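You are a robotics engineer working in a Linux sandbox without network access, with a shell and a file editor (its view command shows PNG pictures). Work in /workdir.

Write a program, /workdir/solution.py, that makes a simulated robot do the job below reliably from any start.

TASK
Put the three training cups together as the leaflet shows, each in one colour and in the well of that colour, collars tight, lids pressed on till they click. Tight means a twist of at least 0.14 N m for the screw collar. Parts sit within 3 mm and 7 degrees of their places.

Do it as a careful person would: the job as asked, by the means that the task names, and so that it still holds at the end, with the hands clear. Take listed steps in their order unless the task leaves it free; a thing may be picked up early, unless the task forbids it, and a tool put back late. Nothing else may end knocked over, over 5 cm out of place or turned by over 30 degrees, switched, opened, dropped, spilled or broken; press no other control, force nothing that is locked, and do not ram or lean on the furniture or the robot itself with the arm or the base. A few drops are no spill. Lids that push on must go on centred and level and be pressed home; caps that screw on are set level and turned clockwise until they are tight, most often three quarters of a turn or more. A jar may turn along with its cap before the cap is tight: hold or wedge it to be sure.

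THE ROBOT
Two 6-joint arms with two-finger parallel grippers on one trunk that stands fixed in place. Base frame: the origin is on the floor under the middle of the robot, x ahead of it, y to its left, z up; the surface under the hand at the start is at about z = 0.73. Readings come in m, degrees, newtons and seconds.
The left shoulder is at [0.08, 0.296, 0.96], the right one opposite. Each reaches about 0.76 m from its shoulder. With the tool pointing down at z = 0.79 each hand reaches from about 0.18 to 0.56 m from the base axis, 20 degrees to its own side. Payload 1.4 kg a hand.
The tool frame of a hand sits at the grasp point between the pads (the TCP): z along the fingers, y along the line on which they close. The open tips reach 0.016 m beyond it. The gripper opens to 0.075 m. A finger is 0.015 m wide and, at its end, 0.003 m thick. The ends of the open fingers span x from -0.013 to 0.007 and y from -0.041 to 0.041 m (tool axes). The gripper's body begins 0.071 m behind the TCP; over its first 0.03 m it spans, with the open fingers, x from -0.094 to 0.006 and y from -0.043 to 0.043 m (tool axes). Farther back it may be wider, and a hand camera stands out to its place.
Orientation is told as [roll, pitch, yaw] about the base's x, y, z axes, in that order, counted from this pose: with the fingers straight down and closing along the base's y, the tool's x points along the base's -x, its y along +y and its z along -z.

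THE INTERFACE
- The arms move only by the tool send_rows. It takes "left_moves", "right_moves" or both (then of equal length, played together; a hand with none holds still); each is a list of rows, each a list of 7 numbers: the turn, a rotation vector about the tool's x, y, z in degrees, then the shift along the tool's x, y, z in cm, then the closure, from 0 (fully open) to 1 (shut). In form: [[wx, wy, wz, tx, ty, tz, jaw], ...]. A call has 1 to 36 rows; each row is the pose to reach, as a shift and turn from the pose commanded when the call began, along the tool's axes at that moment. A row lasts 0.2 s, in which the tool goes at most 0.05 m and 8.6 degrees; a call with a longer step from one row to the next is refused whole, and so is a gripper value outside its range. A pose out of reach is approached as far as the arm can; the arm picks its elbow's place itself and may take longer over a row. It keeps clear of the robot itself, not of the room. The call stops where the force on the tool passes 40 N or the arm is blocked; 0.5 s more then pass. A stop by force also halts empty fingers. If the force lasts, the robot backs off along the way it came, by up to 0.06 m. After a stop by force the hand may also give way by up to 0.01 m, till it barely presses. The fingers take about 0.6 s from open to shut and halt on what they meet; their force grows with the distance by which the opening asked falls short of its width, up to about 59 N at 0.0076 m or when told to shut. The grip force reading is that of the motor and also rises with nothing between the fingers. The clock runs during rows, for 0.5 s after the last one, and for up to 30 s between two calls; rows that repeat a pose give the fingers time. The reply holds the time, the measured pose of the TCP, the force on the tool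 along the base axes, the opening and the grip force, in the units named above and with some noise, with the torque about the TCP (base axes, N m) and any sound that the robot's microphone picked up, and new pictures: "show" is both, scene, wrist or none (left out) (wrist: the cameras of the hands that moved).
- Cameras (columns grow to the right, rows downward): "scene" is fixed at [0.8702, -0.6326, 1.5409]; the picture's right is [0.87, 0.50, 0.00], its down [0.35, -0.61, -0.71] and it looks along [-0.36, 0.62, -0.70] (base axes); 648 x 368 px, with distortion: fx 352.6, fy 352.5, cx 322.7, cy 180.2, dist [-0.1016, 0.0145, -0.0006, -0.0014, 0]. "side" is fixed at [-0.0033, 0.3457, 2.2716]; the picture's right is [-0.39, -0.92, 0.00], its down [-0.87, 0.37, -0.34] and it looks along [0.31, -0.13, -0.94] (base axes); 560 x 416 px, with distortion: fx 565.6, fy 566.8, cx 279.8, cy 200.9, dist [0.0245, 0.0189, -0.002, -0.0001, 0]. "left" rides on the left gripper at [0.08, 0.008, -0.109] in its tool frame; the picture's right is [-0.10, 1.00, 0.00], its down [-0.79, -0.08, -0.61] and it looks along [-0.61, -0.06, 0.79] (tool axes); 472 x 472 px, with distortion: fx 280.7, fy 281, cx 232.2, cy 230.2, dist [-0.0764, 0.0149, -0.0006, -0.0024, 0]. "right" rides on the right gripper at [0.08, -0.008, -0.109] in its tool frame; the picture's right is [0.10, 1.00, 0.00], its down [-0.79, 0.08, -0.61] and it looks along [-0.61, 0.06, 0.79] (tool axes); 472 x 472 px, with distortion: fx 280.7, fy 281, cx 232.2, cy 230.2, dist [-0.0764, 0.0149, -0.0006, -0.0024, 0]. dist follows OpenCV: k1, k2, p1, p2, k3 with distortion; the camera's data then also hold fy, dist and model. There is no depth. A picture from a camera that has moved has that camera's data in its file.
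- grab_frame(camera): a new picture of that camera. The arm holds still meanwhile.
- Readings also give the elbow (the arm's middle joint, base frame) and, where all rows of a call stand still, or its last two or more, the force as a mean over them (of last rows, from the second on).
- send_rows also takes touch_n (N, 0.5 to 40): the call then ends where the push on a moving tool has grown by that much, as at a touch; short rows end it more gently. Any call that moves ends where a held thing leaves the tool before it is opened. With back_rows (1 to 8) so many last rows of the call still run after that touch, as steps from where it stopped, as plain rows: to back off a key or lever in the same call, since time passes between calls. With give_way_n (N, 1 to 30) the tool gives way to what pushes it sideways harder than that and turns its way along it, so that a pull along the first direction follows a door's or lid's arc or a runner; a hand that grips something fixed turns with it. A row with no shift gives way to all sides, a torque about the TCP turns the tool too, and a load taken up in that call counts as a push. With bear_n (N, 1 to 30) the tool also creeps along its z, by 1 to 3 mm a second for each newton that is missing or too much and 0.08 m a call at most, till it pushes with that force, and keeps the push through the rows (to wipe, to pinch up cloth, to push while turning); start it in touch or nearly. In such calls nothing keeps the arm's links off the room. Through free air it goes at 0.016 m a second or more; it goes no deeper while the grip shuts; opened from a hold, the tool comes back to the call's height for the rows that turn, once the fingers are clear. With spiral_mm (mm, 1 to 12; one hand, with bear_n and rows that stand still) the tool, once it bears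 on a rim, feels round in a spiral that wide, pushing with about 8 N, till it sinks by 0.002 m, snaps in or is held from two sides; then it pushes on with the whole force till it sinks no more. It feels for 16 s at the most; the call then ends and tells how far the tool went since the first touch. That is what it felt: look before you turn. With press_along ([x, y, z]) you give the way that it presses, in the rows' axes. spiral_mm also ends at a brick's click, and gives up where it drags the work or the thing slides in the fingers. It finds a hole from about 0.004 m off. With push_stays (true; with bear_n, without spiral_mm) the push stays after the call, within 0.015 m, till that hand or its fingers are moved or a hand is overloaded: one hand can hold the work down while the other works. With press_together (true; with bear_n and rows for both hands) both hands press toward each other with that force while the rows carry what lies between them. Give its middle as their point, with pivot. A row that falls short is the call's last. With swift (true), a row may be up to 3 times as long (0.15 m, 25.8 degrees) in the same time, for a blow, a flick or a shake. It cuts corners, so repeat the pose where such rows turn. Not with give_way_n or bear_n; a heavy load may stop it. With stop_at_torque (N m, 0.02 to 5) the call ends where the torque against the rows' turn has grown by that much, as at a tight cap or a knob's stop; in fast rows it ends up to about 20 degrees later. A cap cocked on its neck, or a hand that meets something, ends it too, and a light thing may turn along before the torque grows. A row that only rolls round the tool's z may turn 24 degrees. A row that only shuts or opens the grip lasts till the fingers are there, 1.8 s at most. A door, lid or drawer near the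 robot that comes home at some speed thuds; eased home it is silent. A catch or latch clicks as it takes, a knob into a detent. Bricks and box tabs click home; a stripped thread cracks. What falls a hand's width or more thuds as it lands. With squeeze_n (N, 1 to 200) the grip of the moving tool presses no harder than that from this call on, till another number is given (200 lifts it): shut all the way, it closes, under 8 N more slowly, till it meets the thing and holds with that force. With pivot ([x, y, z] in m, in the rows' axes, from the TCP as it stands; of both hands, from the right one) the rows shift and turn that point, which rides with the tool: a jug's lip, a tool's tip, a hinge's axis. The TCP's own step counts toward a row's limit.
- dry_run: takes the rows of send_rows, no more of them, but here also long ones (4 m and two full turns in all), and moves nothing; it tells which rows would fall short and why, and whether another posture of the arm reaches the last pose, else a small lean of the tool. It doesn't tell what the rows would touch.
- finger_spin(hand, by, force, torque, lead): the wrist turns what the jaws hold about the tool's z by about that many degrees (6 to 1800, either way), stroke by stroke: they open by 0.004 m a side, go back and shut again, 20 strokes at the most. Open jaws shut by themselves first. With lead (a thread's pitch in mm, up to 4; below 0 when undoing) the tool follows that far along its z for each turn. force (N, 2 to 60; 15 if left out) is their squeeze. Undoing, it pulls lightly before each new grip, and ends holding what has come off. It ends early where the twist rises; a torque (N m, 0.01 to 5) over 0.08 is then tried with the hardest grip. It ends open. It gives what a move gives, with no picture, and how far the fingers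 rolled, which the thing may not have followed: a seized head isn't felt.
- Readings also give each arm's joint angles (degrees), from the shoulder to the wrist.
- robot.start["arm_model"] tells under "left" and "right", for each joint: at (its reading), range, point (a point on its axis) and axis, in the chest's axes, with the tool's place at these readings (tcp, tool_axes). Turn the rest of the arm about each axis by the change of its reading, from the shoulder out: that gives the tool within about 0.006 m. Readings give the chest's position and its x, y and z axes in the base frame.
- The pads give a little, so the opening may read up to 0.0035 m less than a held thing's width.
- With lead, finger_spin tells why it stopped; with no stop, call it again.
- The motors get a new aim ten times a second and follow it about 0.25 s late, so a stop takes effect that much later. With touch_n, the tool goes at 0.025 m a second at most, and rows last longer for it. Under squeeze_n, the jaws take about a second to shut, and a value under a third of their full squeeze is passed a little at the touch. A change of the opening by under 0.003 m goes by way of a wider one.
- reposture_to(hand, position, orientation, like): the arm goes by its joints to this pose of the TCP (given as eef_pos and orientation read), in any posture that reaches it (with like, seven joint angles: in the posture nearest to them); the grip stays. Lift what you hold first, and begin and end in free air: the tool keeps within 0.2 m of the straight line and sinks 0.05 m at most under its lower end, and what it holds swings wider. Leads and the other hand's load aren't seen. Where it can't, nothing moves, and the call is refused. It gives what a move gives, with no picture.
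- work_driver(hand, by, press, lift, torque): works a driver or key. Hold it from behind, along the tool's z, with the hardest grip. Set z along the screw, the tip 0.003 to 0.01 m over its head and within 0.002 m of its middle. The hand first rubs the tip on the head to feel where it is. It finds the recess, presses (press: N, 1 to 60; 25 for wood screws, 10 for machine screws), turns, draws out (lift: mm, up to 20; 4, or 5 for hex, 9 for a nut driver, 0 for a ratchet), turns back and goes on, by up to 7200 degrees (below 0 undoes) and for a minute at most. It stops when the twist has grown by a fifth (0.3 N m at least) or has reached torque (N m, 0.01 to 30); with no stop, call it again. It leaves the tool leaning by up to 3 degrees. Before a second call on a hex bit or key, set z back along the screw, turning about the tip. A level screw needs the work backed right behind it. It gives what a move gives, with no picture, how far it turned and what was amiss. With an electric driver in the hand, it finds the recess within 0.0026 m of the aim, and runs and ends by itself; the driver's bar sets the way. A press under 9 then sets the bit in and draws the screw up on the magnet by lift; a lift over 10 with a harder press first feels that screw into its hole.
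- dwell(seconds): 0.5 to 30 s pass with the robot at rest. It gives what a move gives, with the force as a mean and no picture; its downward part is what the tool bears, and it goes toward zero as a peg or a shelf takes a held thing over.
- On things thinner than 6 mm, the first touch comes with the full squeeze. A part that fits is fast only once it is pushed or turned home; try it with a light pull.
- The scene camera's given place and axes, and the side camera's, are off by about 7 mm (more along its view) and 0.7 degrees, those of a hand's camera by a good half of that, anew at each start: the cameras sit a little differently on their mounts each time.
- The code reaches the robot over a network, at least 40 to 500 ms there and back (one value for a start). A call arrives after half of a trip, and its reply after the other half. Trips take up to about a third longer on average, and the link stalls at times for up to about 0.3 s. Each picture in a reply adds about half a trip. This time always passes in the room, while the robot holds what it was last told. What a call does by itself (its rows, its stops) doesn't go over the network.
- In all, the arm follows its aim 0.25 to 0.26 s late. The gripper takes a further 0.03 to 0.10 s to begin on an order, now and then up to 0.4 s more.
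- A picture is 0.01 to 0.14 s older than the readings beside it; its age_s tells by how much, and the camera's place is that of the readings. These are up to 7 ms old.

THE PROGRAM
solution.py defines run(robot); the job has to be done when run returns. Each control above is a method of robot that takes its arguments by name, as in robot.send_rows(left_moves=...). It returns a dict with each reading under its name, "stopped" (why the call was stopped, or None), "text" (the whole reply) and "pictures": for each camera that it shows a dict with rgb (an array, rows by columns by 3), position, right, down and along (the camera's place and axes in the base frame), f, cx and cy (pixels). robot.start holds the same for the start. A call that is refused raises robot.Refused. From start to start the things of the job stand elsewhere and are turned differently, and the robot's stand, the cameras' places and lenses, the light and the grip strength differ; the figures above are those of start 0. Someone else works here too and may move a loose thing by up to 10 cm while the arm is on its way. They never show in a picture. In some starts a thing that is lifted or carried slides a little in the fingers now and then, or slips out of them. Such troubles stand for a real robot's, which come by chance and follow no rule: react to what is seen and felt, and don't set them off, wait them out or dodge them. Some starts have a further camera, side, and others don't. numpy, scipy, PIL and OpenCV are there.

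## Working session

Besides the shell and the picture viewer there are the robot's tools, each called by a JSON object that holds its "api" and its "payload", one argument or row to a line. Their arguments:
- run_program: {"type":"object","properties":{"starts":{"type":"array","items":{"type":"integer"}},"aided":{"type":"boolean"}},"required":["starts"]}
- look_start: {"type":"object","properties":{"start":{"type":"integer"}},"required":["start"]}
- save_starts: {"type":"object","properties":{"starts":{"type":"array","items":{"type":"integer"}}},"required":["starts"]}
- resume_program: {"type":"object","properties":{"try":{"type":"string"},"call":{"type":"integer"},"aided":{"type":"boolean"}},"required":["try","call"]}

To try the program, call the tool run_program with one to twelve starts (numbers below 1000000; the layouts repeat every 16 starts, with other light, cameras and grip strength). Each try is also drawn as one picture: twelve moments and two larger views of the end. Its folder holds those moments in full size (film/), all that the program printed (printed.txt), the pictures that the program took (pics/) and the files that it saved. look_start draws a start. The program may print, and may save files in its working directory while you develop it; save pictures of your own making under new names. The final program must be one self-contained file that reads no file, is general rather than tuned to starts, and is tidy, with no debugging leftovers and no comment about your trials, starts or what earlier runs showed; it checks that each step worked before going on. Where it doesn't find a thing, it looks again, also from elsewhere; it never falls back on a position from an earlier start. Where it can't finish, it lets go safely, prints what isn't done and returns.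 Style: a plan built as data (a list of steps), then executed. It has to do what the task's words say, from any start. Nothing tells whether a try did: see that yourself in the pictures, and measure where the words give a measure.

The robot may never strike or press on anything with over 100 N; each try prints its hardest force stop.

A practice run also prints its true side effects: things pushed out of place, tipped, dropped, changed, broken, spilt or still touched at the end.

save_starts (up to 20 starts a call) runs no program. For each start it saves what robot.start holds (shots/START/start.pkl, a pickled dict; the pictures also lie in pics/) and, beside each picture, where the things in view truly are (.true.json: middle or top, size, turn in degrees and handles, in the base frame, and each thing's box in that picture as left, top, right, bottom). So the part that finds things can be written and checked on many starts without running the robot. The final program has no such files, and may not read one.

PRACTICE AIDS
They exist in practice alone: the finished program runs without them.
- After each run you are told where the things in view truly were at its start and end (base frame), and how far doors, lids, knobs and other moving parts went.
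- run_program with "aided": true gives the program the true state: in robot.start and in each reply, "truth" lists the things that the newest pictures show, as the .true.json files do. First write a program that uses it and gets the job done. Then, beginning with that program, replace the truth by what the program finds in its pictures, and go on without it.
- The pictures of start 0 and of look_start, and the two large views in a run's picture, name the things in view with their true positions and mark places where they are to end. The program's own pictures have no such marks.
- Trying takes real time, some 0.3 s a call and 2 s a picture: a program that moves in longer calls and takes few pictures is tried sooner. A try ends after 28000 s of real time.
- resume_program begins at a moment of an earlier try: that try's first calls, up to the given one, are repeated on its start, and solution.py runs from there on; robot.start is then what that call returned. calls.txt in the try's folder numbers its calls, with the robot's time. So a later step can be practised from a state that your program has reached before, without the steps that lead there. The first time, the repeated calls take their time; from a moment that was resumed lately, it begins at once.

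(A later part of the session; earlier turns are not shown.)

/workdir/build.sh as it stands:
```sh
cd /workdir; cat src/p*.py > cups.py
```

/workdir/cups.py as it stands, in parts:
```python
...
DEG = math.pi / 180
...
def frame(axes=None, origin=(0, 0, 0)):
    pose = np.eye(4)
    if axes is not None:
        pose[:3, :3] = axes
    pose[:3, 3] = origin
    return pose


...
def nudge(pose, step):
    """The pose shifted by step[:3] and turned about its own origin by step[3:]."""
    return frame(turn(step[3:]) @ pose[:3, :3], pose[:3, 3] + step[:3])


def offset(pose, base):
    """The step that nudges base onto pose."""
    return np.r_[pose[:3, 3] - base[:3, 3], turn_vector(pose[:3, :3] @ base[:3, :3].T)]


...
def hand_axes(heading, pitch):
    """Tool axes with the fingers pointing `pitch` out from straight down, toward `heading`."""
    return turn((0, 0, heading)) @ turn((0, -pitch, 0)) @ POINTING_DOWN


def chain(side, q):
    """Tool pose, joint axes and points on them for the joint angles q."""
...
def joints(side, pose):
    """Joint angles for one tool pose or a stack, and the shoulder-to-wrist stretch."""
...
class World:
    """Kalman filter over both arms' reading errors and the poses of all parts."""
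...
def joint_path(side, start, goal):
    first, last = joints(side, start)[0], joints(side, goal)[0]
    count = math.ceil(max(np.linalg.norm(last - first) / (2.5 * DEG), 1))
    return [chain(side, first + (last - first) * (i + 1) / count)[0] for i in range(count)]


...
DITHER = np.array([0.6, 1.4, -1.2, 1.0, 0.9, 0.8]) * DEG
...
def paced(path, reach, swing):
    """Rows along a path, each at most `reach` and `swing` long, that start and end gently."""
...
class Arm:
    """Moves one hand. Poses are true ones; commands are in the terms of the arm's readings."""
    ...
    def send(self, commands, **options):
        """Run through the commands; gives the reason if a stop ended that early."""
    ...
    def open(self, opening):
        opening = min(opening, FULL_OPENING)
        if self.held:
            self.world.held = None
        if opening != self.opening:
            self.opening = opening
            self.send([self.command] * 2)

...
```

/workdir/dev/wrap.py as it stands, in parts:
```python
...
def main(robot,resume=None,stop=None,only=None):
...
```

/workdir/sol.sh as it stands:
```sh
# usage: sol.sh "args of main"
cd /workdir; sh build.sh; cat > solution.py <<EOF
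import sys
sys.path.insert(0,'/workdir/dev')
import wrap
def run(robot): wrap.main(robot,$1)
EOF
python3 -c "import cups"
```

```bash
cd /workdir && cat runs/019_start0/out.txt | cut -c1-260
```

```text
0 0s ===== 0 look over the table real 0 cpu 1
1 3s     travel r [280.0 -520.0 980.0] q[67 90  0] d0.394 lean10 [1.8 -3.6 -0.0]
2 6s     travel l [434.7 77.0 929.7] q[68 90  0] d0.469 lean10 [3.1 -2.5 -2.7]
4 9s     travel l [559.1 145.1 917.7] q[66 90  0] d0.503 lean20 [1.8 -0.8 -5.4]
6 13s     travel l [551.4 352.6 924.4] q[71 90  0] d0.500 lean15 [-1.8 0.2 3.0]
8 17s     travel l [370.8 420.9 929.7] q[57 90  0] d0.381 lean10 [-0.4 2.1 2.2]
10 21s     travel l [308.3 250.3 929.7] q[55 90  0] d0.318 lean10 [-1.4 -0.7 0.6]
11 22s   look l +holder +teal ring +yellow ring +spout +spout +yellow lid | 
11 22s   look l +teal collar | 
11 22s   look l | 
11 22s   look l +teal cup +yellow cup +pink cup | 
11 22s   look l ~teal cup +pink ring | 
11 22s   look l | 
12 30s     travel l [280.0 520.0 980.0] q[67 90  0] d0.394 lean10 [-0.1 1.2 0.5]
13 34s     travel r [437.1 -30.7 929.7] q[75 90  0] d0.494 lean10 [0.1 2.4 -4.3]
15 38s     travel r [565.3 -131.6 909.6] q[54 90  0] d0.488 lean25 [2.7 -1.8 -5.5]
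17 42s     travel r [555.4 -325.6 917.7] q[58 90  0] d0.478 lean20 [-1.3 -2.1 6.5]
19 45s     travel r [450.8 -451.0 929.7] q[65 90  0] d0.454 lean10 [-2.6 -0.3 5.1]
21 49s     travel r [327.6 -333.5 929.7] q[55 90  0] d0.330 lean10 [-0.2 1.4 0.6]
23 53s     travel r [314.8 -147.1 929.7] q[55 90  0] d0.351 lean10 [0.6 0.4 0.9]
24 54s   look r +pink lid | 
24 54s   look r | 
24 54s   look r +yellow collar +teal lid | 
24 54s   look r +pink collar | 
24 54s   look r +spout | 
24 54s   look r | 
24 54s   look r | 
24 54s     holder [450.3 37.5 740.8] t0.0 h-0 q0.80/58
24 54s     teal cup [399.8 450.5 740.9] t1.2 h-3 UNSEEN err[-5.0 -2.5 -0.1] T0 Y-77.0
24 54s     yellow cup [338.7 293.7 730.0] t0.2 h7 UNSEEN err[-4.5 -2.2 0.0] T0 Y71.0
24 54s     pink cup [528.6 403.5 741.0] t0.1 h7 UNSEEN err[-3.4 -1.5 0.0] T0 Y134.0
24 54s     teal ring [654.2 -73.9 789.9] t6.8 h36 UNSEEN err[-3.5 -3.5 1.6] T7 Y-144.0
24 54s     yellow ring [574.0 268.8 795.8] t0.2 h163 UNSEEN err[-3.9 -2.2 1.3] T0 Y-17.0
24 54s     pink ring [337.2 164.0 784.3] t0.3 h27 UNSEEN err[-4.7 -2.0 0.8] T0 Y-153.0
24 54s     spout [341.0 -112.4 730.2] t0.0 h-6 q0.89/128 err[-5.0 -2.4 0.2] T0 Y-109.0
24 54s     spout [361.6 -255.0 730.8] t0.8 h11 q0.89/105 err[-5.2 -2.8 0.8] T0 Y122.0
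24 54s     spout [377.2 -382.6 742.5] t18.3 h-140 q0.84/92 err[-6.3 -4.4 6.6] T25 Y-5.0
24 54s     teal collar [679.7 -255.1 738.3] t19.0 h-6 q0.82/48 err[-4.2 -4.2 0.1] T18 Y-44.0
24 54s     yellow collar [677.1 -348.4 739.0] t21.0 h36 UNSEEN err[-3.4 -4.2 -0.3] T20 Y-126.0
24 54s     pink collar [479.1 -361.5 741.4] t1.2 h-46 q0.77/173 err[-5.1 -3.5 0.9] T0 Y65.0
24 54s     teal lid [589.4 -387.5 742.0] t1.0 h179 q0.94/78 err[-5.3 -4.4 1.4] T0 Y44.0
24 54s     yellow lid [553.6 -100.0 741.0] t0.1 h-4 UNSEEN err[-4.4 -3.0 0.5] T0 Y89.0
24 54s     pink lid [510.2 -185.1 741.2] t0.1 h5 UNSEEN err[-4.9 -3.1 0.7] T0 Y-132.0
24 54s ===== 1 stand the teal cup in its well real 89 cpu 10
24 54s  plan teal cup [399.8 450.5 740.9] t1.2 h-3 UNSEEN err[-5.0 -2.5 -0.1] T0 Y-77.0 l [397.6 450.7 808.2] q[20 90  3] d0.325 lean19 b20 w52 c0.0 -> [450.5 132.5 748.3]
25 62s     travel r [280.0 -520.0 980.0] q[67 90  0] d0.394 lean10 [-0.7 -2.5 -1.9]
26 64s     travel l [382.6 444.0 855.4] q[29 90  3] d0.326 lean19 [-1.1 -0.9 -4.5]
27 66s   look l | teal cup [400.3 450.9 741.0] t0.9 h-4 q0.80/168 err[-4.5 -2.4 -0.0] T0 Y-77.0 | holder [450.7 37.4 740.8] t0.0 h-0 UNSEEN
28 70s     creep [2.0 0.9 0.4] [-0.0 -0.3 0.2] lag [0.0 0.0 0.0] F [-2.9, -0.2, -1.1]
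29 71s   look l | teal cup [400.3 451.0 741.0] t0.7 h-5 q0.80/169 err[-4.6 -2.4 0.0] T0 Y-77.0 | holder [450.7 37.3 740.8] t0.0 h-0 UNSEEN
30 75s     creep [1.2 0.5 0.6] [0.1 -0.3 -0.0] lag [0.0 0.0 0.0] F [0.5, 0.4, -0.9]
31 78s     closed 50.6
32 82s     creep [2.1 0.1 1.5] [0.2 -0.3 -0.1] lag [0.0 0.0 0.0] F [0.5, -0.3, -0.8]
33 83s   look l | teal cup [397.6 451.8 769.3] t0.3 h-2 q0.81/117 err[-5.1 -2.1 0.3] T0 Y-76.0 | holder [450.7 37.3 740.8] t0.0 h-0 UNSEEN grip [-1.5 0.7 -0.1] [-1.4 -0.7 -2.4] w50.6
33 83s  placing l [447.6 133.2 815.0] q[27 91  5] d0.377 lean19
34 88s     travel l [447.6 133.2 855.0] q[35 91  5] d0.389 lean19 [-0.8 0.5 -5.1]
35 89s   look l | teal cup [452.8 131.7 792.4] t0.3 h-48 q0.63/121 err[-3.9 -2.2 -0.6] T1 Y-119.0 | holder [450.7 37.4 740.8] t0.0 h-0 q0.87/157 err[-4.3 -2.6 0.3] T0 Y-90.0 grip [-1.5 0.7 1.2] [-0.5 0.1 0.1] w50.6
36 94s     creep [2.1 -1.9 2.8] [-0.3 -0.6 0.0] lag [0.0 0.0 0.0] F [-1.4, 0.2, -0.2]
37 98s     creep [-0.2 1.0 0.1] [0.0 -0.0 -0.2] lag [1.3 -1.2 1.7] F [0.6, -1.4, -0.7]
38 101s     creep [-0.2 0.6 0.6] [0.1 0.1 0.2] lag [1.2 -0.5 1.8] F [0.0, 0.6, -0.9]
39 105s     creep [1.3 -0.7 1.0] [-0.1 -0.3 0.1] lag [1.1 -0.1 2.1] F [0.7, 0.3, -1.3]
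40 108s     creep [-0.4 0.1 -0.8] [-0.0 -0.0 -0.0] lag [1.9 -0.6 2.7] F [0.9, -0.3, 0.1]
41 109s   look l | teal cup [450.3 131.9 772.3] t0.1 h-46 q0.66/123 err[-3.6 -2.0 -0.7] T1 Y-117.0 | holder [450.6 37.5 740.8] t0.0 h-0 q0.84/124 err[-4.4 -2.5 0.3] T0 Y-90.0 grip [-1.4 0.5 0.8] [-0.1 -0.0 0.9] w50.6
42 113s     creep [0.8 -1.1 -0.7] [0.0 0.1 -0.3] lag [1.6 -0.5 2.2] F [-1.0, 0.2, -0.4]
43 117s     creep [0.1 -0.6 -1.4] [0.1 0.1 -0.2] lag [1.6 -0.5 2.2] F [-0.9, 0.9, -1.5]
43 117s     let go
45 123s     creep [-0.2 -0.6 0.5] [0.0 0.2 -0.1] lag [1.6 -0.5 2.2] F [0.1, 0.1, 0.1]
46 124s   look l | teal cup [450.7 132.7 748.2] t0.1 h-46 q0.81/134 err[-4.3 -2.4 0.2] T0 Y-116.0 | holder [450.6 37.5 740.8] t0.0 h-0 q0.88/145 err[-4.4 -2.5 0.3] T0 Y-90.0
46 124s ===== 2 stand the yellow cup in its well real 217 cpu 12
46 124s  plan yellow cup [339.0 293.6 730.0] t0.2 h7 UNSEEN err[-4.1 -2.3 0.0] T0 Y71.0 l [336.1 294.1 797.3] q[10 88 -6] d0.229 lean20 b20 w52 c0.0 -> [450.6 37.5 748.2]
48 129s     travel l [319.0 296.5 844.2] q[23 87 -7] d0.234 lean20 [-3.1 0.5 -5.6]
49 130s   look l | yellow cup [339.2 293.7 730.0] t0.2 h8 q0.83/168 err[-3.9 -2.2 0.0] T0 Y71.0 | holder [450.7 37.4 740.8] t0.0 h-0 q0.75/79 err[-4.3 -2.6 0.3] T0 Y-90.0
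50 135s     creep [0.3 0.8 -1.0] [0.2 0.3 -0.0] lag [1.6 -0.5 2.2] F [-0.3, 0.3, -0.4]
51 136s   look l | yellow cup [339.0 293.7 730.1] t0.2 h8 q0.82/166 err[-4.1 -2.2 0.1] T0 Y71.0 | holder [450.6 37.5 740.8] t0.0 h-0 q0.86/48 err[-4.4 -2.5 0.3] T0 Y-90.0
52 140s     creep [-0.6 0.4 -2.0] [0.1 0.4 -0.2] lag [1.6 -0.5 2.2] F [-0.3, 0.4, 0.4]
53 144s     creep [-0.6 -0.4 -0.5] [0.0 0.2 0.0] lag [1.3 -0.3 1.1] F [-0.3, -0.5, 0.5]
54 146s     closed 50.8
55 151s     creep [0.6 -0.2 0.4] [-0.0 -0.2 0.0] lag [1.3 -0.3 1.1] F [-0.1, 0.0, 0.4]
56 152s   look l | yellow cup [338.3 293.6 755.4] t0.2 h-6 q0.86/119 err[-4.7 -1.2 -0.6] T0 Y71.0 | holder [450.6 37.5 740.8] t0.0 h-0 q0.81/69 err[-4.4 -2.5 0.3] T0 Y-90.0 grip [0.0 0.0 0.0] [0.0 0.0 0.0] w50.8
56 152s  placing l [448.6 38.7 820.0] q[33 91  2] d0.419 lean20
57 159s     travel l [448.6 38.7 860.0] q[41 91  2] d0.431 lean20 [-1.6 0.8 -8.3]
58 160s   look l | yellow cup [453.3 36.8 796.4] t0.7 h-30 q0.83/123 err[-4.2 -1.8 0.4] T1 Y47.0 | holder [450.6 37.6 740.8] t0.0 h-0 q0.79/110 err[-4.4 -2.4 0.3] T0 Y-90.0 grip [0.1 0.0 -0.1] [-0.1 -0.0 -0.3] w50.8
59 164s     creep [1.3 -0.3 2.3] [-0.3 -0.2 0.3] lag [1.3 -0.3 1.1] F [-1.1, -0.1, 0.1]
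60 167s     creep [0.2 -1.1 1.0] [-0.1 -0.3 0.0] lag [2.1 -0.5 2.5] F [-0.1, 0.3, -0.3]
61 171s     creep [-0.2 -0.6 -0.2] [-0.0 -0.1 -0.2] lag [2.2 -1.1 3.1] F [-1.0, -0.1, 0.0]
62 174s     creep [-0.2 -0.8 -1.1] [0.1 0.2 -0.2] lag [2.0 -1.5 3.0] F [-0.1, -0.4, -0.9]
63 178s     creep [-0.2 1.7 -1.9] [0.3 0.2 0.2] lag [1.9 -2.0 2.3] F [-0.5, 1.2, -0.6]
64 179s   look l | yellow cup [450.9 35.4 773.2] t0.2 h-33 q0.79/126 err[-4.2 -2.5 0.2] T0 Y46.0 | holder [450.6 37.6 740.8] t0.0 h-0 q0.79/98 err[-4.3 -2.4 0.3] T0 Y-90.0 grip [0.0 0.1 -0.1] [0.8 -0.0 2.4] w50.8
65 183s     creep [-0.2 -1.0 0.1] [-0.2 -0.2 -0.1] lag [1.8 -1.0 1.2] F [-0.4, 0.0, -0.2]
66 187s     creep [0.9 0.5 0.7] [-0.0 -0.1 0.0] lag [1.6 -1.6 1.2] F [-0.4, 0.8, -1.4]
67 190s     creep [0.5 -0.5 0.3] [-0.2 -0.0 -0.0] lag [2.1 -1.3 1.7] F [-0.3, 0.9, -2.2]
68 194s     creep [-1.0 -0.2 -0.8] [0.2 0.1 -0.1] lag [2.4 -1.6 1.8] F [1.8, -0.5, -0.7]
69 198s     creep [-0.1 0.0 -0.2] [0.0 -0.0 -0.1] lag [1.8 -1.7 1.4] F [0.7, -0.5, -0.1]
70 198s   look l | yellow cup [450.7 36.8 770.7] t0.7 h-27 q0.72/126 err[-3.8 -2.5 -1.3] T0 Y49.0 | holder [450.7 37.6 740.8] t0.0 h-0 q0.80/95 err[-4.3 -2.4 0.3] T0 Y-90.0 grip [-0.1 -0.0 1.1] [-0.1 0.6 -0.3] w50.8
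71 203s     creep [-0.4 1.0 0.0] [0.2 0.0 0.1] lag [1.8 -1.7 1.4] F [-0.5, 0.5, -1.2]
72 206s     creep [-0.3 0.3 0.4] [0.0 0.1 0.2] lag [1.8 -1.7 1.4] F [-1.2, -0.2, -0.5]
72 206s     let go
74 213s     creep [-1.0 0.6 0.6] [-0.1 0.2 0.0] lag [1.8 -1.7 1.4] F [-1.4, 1.5, -0.7]
75 214s   look l | yellow cup [450.1 38.4 746.7] t1.2 h-31 q0.73/130 err[-4.2 -2.2 -1.3] T0 Y46.0 | holder [450.7 37.7 740.8] t0.0 h-0 q0.83/91 err[-4.3 -2.3 0.3] T0 Y-90.0
75 214s ===== 3 stand the pink cup in its well real 382 cpu 15
75 214s  plan pink cup [528.6 403.3 741.0] t0.2 h7 UNSEEN err[-3.2 -1.8 0.0] T0 Y134.0 l [525.8 402.9 808.0] q[24 88 -5] d0.405 lean25 b25 w52 c0.0 -> [450.5 -57.3 748.2]
77 220s     travel l [505.0 400.3 853.4] q[30 87 -6] d0.397 lean25 [-2.8 0.7 -8.2]
78 221s   look l | pink cup [528.6 403.2 741.0] t0.2 h7 q0.79/168 err[-3.2 -1.8 0.0] T0 Y134.0 | holder [450.7 37.6 740.8] t0.0 h-0 UNSEEN
79 226s     creep [-0.6 2.1 -1.9] [0.2 0.2 0.1] lag [1.8 -1.7 1.4] F [-0.3, -0.8, -0.6]
80 226s   look l | pink cup [528.6 403.1 741.1] t0.2 h7 q0.76/168 err[-3.2 -1.9 0.1] T0 Y134.0 | holder [450.8 37.5 740.8] t0.0 h-0 UNSEEN
81 230s     creep [-0.8 1.1 -1.8] [0.3 0.2 -0.1] lag [1.8 -1.7 1.4] F [-0.8, 0.1, 0.1]
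82 234s     creep [0.2 0.9 1.1] [0.0 0.0 0.1] lag [1.3 -1.0 0.3] F [-0.6, -0.7, 0.0]
83 237s     closed 50.8
84 241s     creep [1.5 0.7 3.1] [0.2 -0.6 0.1] lag [1.3 -1.0 0.3] F [-0.6, 0.0, -0.5]
85 242s   look l | pink cup [526.1 401.7 768.0] t0.7 h12 q0.80/120 err[-3.4 -2.2 1.0] T1 Y133.0 | holder [450.8 37.5 740.8] t0.0 h-0 UNSEEN grip [1.2 0.1 -0.7] [-2.0 -0.0 -4.3] w50.8
85 242s  placing l [449.5 -56.3 815.1] q[34 87 -7] d0.456 lean25
86 250s     travel l [449.5 -56.3 855.1] q[42 87 -7] d0.466 lean25 [-0.7 0.4 -5.2]
87 251s   look l ~spout | pink cup [452.0 -58.8 793.1] t0.5 h-50 q0.74/123 err[-4.0 -2.2 0.1] T0 Y77.0 | holder [450.8 37.6 740.8] t0.0 h-0 q0.65/48 err[-4.2 -2.4 0.3] T0 Y-90.0 grip [1.0 0.1 0.3] [0.1 0.6 -0.1] w50.8
88 255s     creep [-0.5 -0.2 -0.8] [-0.1 0.2 0.3] lag [1.3 -1.0 0.3] F [-0.3, 0.0, -0.3]
89 259s     creep [0.9 -0.0 2.9] [-0.3 -0.4 0.1] lag [1.0 -1.1 -0.2] F [-0.2, 0.7, -0.5]
90 263s     creep [0.0 -1.5 1.1] [-0.1 0.0 -0.3] lag [1.6 -1.1 1.6] F [0.0, 0.6, -0.3]
91 266s     creep [-0.5 1.5 -1.5] [0.3 0.2 0.1] lag [1.6 -2.0 2.2] F [1.0, -0.7, 0.9]
92 270s     creep [1.3 -2.3 3.1] [-0.3 -0.4 -0.2] lag [1.3 -1.1 1.4] F [-0.9, 1.2, -0.3]
93 271s   look l | pink cup [447.5 -54.9 768.3] t0.8 h-42 q0.74/124 err[-4.0 -2.4 -0.7] T0 Y81.0 | holder [450.9 37.4 740.8] t0.0 h-0 UNSEEN err[-4.1 -2.6 0.3] T0 Y-90.0 grip [1.7 0.2 -0.3] [-1.2 0.8 -2.4] w50.8
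94 275s     creep [-1.2 0.3 -1.5] [0.0 0.2 0.1] lag [2.0 -2.5 3.2] F [-0.1, 0.5, 0.2]
95 278s     creep [0.9 0.4 0.2] [-0.2 0.0 0.1] lag [1.3 -2.3 2.3] F [-0.4, 0.8, 0.0]
96 282s     creep [-0.5 0.9 0.9] [0.1 0.0 0.1] lag [1.9 -2.0 2.4] F [-0.2, 0.1, -0.1]
97 286s     creep [0.3 -1.2 2.1] [-0.0 -0.1 -0.1] lag [1.6 -1.5 3.0] F [-0.2, -0.4, -0.1]
98 289s     creep [-0.7 0.7 -3.2] [0.2 0.2 0.1] lag [1.7 -2.2 4.2] F [-0.4, 0.6, -0.1]
99 290s   look l | pink cup [452.6 -59.3 775.0] t0.4 h-47 q0.70/124 err[-3.6 -3.0 0.0] T1 Y79.0 | holder [450.9 37.5 740.8] t0.0 h-0 q0.65/38 err[-4.1 -2.5 0.3] T0 Y-90.0 grip [0.9 0.1 0.5] [-0.4 0.7 -0.9] w50.8
100 295s     creep [-0.8 0.8 -1.8] [0.1 0.2 -0.1] lag [1.3 -1.8 2.3] F [0.5, -0.9, -0.6]
101 298s     creep [0.9 -0.5 2.3] [-0.3 -0.3 0.2] lag [0.8 -1.3 1.2] F [-0.9, 0.5, 0.3]
102 302s     creep [0.2 -0.1 0.8] [0.1 -0.0 -0.1] lag [1.4 -1.6 2.6] F [-0.3, 0.4, -0.9]
103 305s     creep [-0.2 0.4 0.3] [-0.1 0.1 0.0] lag [1.5 -1.7 3.1] F [-0.7, 0.2, -0.1]
104 306s   look l | pink cup [451.2 -57.3 771.2] t0.2 h-48 q0.67/123 err[-3.9 -3.4 -0.8] T1 Y80.0 | holder [450.9 37.6 740.8] t0.0 h-0 q0.68/35 err[-4.1 -2.4 0.3] T0 Y-90.0 grip [0.9 0.1 0.4] [1.0 0.7 2.0] w50.8
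105 311s     creep [-0.3 0.2 0.9] [-0.0 -0.0 -0.0] lag [1.5 -1.7 3.1] F [0.8, -0.5, -0.3]
106 315s     creep [0.1 0.1 -0.3] [0.0 0.0 0.2] lag [1.5 -1.7 3.1] F [2.0, -0.1, -1.7]
106 315s     let go
108 321s     creep [-0.2 0.4 -1.8] [0.3 0.2 -0.2] lag [1.5 -1.7 3.1] F [0.0, 1.1, 0.1]
109 322s   look l | pink cup [450.4 -56.4 748.2] t0.1 h-45 q0.79/123 err[-4.5 -2.4 0.2] T0 Y83.0 | holder [451.0 37.8 740.8] t0.0 h-0 q0.69/31 err[-4.0 -2.2 0.3] T0 Y-90.0
109 322s END real 606 cpu 19
109 322s     holder [451.0 37.8 740.8] t0.0 h-0 q0.69/31 err[-4.0 -2.2 0.3] T0 Y-90.0
109 322s     teal cup [451.1 133.1 748.3] t0.1 h-45 UNSEEN err[-3.7 -2.0 0.3] T0 Y-116.0
109 322s     yellow cup [448.9 38.7 747.1] t1.8 h-33 q0.60/123 err[-4.6 -1.8 -1.0] T0 Y46.0
109 322s     pink cup [450.4 -56.4 748.2] t0.1 h-45 q0.79/123 err[-4.5 -2.4 0.2] T0 Y83.0
109 322s     teal ring [655.2 -73.9 789.9] t7.0 h36 q0.81/70 err[-2.5 -3.5 1.6] T7 Y-144.0
109 322s     yellow ring [574.6 268.9 795.7] t0.2 h163 UNSEEN err[-3.3 -2.1 1.2] T0 Y-17.0
109 322s     pink ring [337.9 164.4 784.0] t0.2 h27 UNSEEN err[-4.0 -1.6 0.5] T0 Y-153.0
109 322s     spout [341.7 -112.6 730.1] t0.1 h-8 q0.91/118 err[-4.3 -2.6 0.1] T0 Y-109.0
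109 322s     spout [362.4 -255.2 730.3] t0.3 h12 q0.84/130 err[-4.5 -3.1 0.3] T0 Y122.0
109 322s     spout [381.7 -413.9 727.0] t27.5 h-131 q0.74/131
109 322s     teal collar [680.2 -255.5 738.1] t19.3 h-5 q0.78/124 err[-3.7 -4.6 -0.1] T18 Y-44.0
109 322s     yellow collar [676.2 -348.6 739.1] t24.2 h38 q0.84/132 err[-3.7 -4.5 -0.5] T20 Y-126.0
109 322s     pink collar [479.5 -362.0 740.9] t0.5 h-51 q0.85/113 err[-4.6 -4.0 0.4] T0 Y65.0
109 322s     teal lid [590.9 -388.0 741.2] t1.1 h179 UNSEEN err[-4.3 -4.8 0.7] T0 Y44.0
109 322s     yellow lid [554.4 -100.2 741.1] t0.5 h-3 q0.92/30 err[-3.7 -3.1 0.6] T0 Y89.0
109 322s     pink lid [511.0 -185.4 741.0] t0.4 h1 q0.95/31 err[-4.1 -3.3 0.5] T0 Y-132.0
```

```bash
cd /workdir
cat > solution.py <<'E'
import sys,os,pickle,time
os.environ['OMP_NUM_THREADS']=os.environ['OPENBLAS_NUM_THREADS']='1'
sys.path.insert(0,'/workdir')
from cups import *
def alt(a): return [(-1)**i*x for i,x in enumerate(a)]
PAT={'lin12':alt(np.linspace(1,0,12)),'lin7':alt(np.linspace(1,0,7)),'lin12x1.6':alt(np.linspace(1.6,0,12)),'lin7x1.6':alt(np.linspace(1.6,0,7)),
 'kick':[-1.5,-1.5,.6,0],'slow':[1,1,-.8,-.8,.6,.6,-.4,-.4,0],'const1':alt([1]*5+[.5,0]),'const.6':alt([.6]*5+[.3,0]),'side':[-2,-2,-1,0,.3]}
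def run(robot):
    t0=time.time();w=World();a=Arm(robot,w,'left');rng=np.random.default_rng(1);out=[]
    B=frame(hand_axes(-30*DEG,20*DEG),(.455,.1,.93))
    a.send(paced([a.command,*joint_path('left',a.command,B)],.04,7*DEG))
    for k in range(7):
      for n,p in PAT.items():
        G=nudge(B,np.r_[rng.normal(size=3)*(.004,.004,.012),rng.normal(size=3)*DEG]);q=joints('left',G)[0]
        a.send([nudge(a.command,offset(G,a.command)/2)]+[chain('left',q+s*DITHER)[0] for s in p])
        out.append((n,offset(a.reading,G),joints('left',a.reading)[0]-q))
    pickle.dump((out,time.time()-t0,a.reply['time_s']),open('fine.pk','wb'))
E
```

```text
(no output)
```

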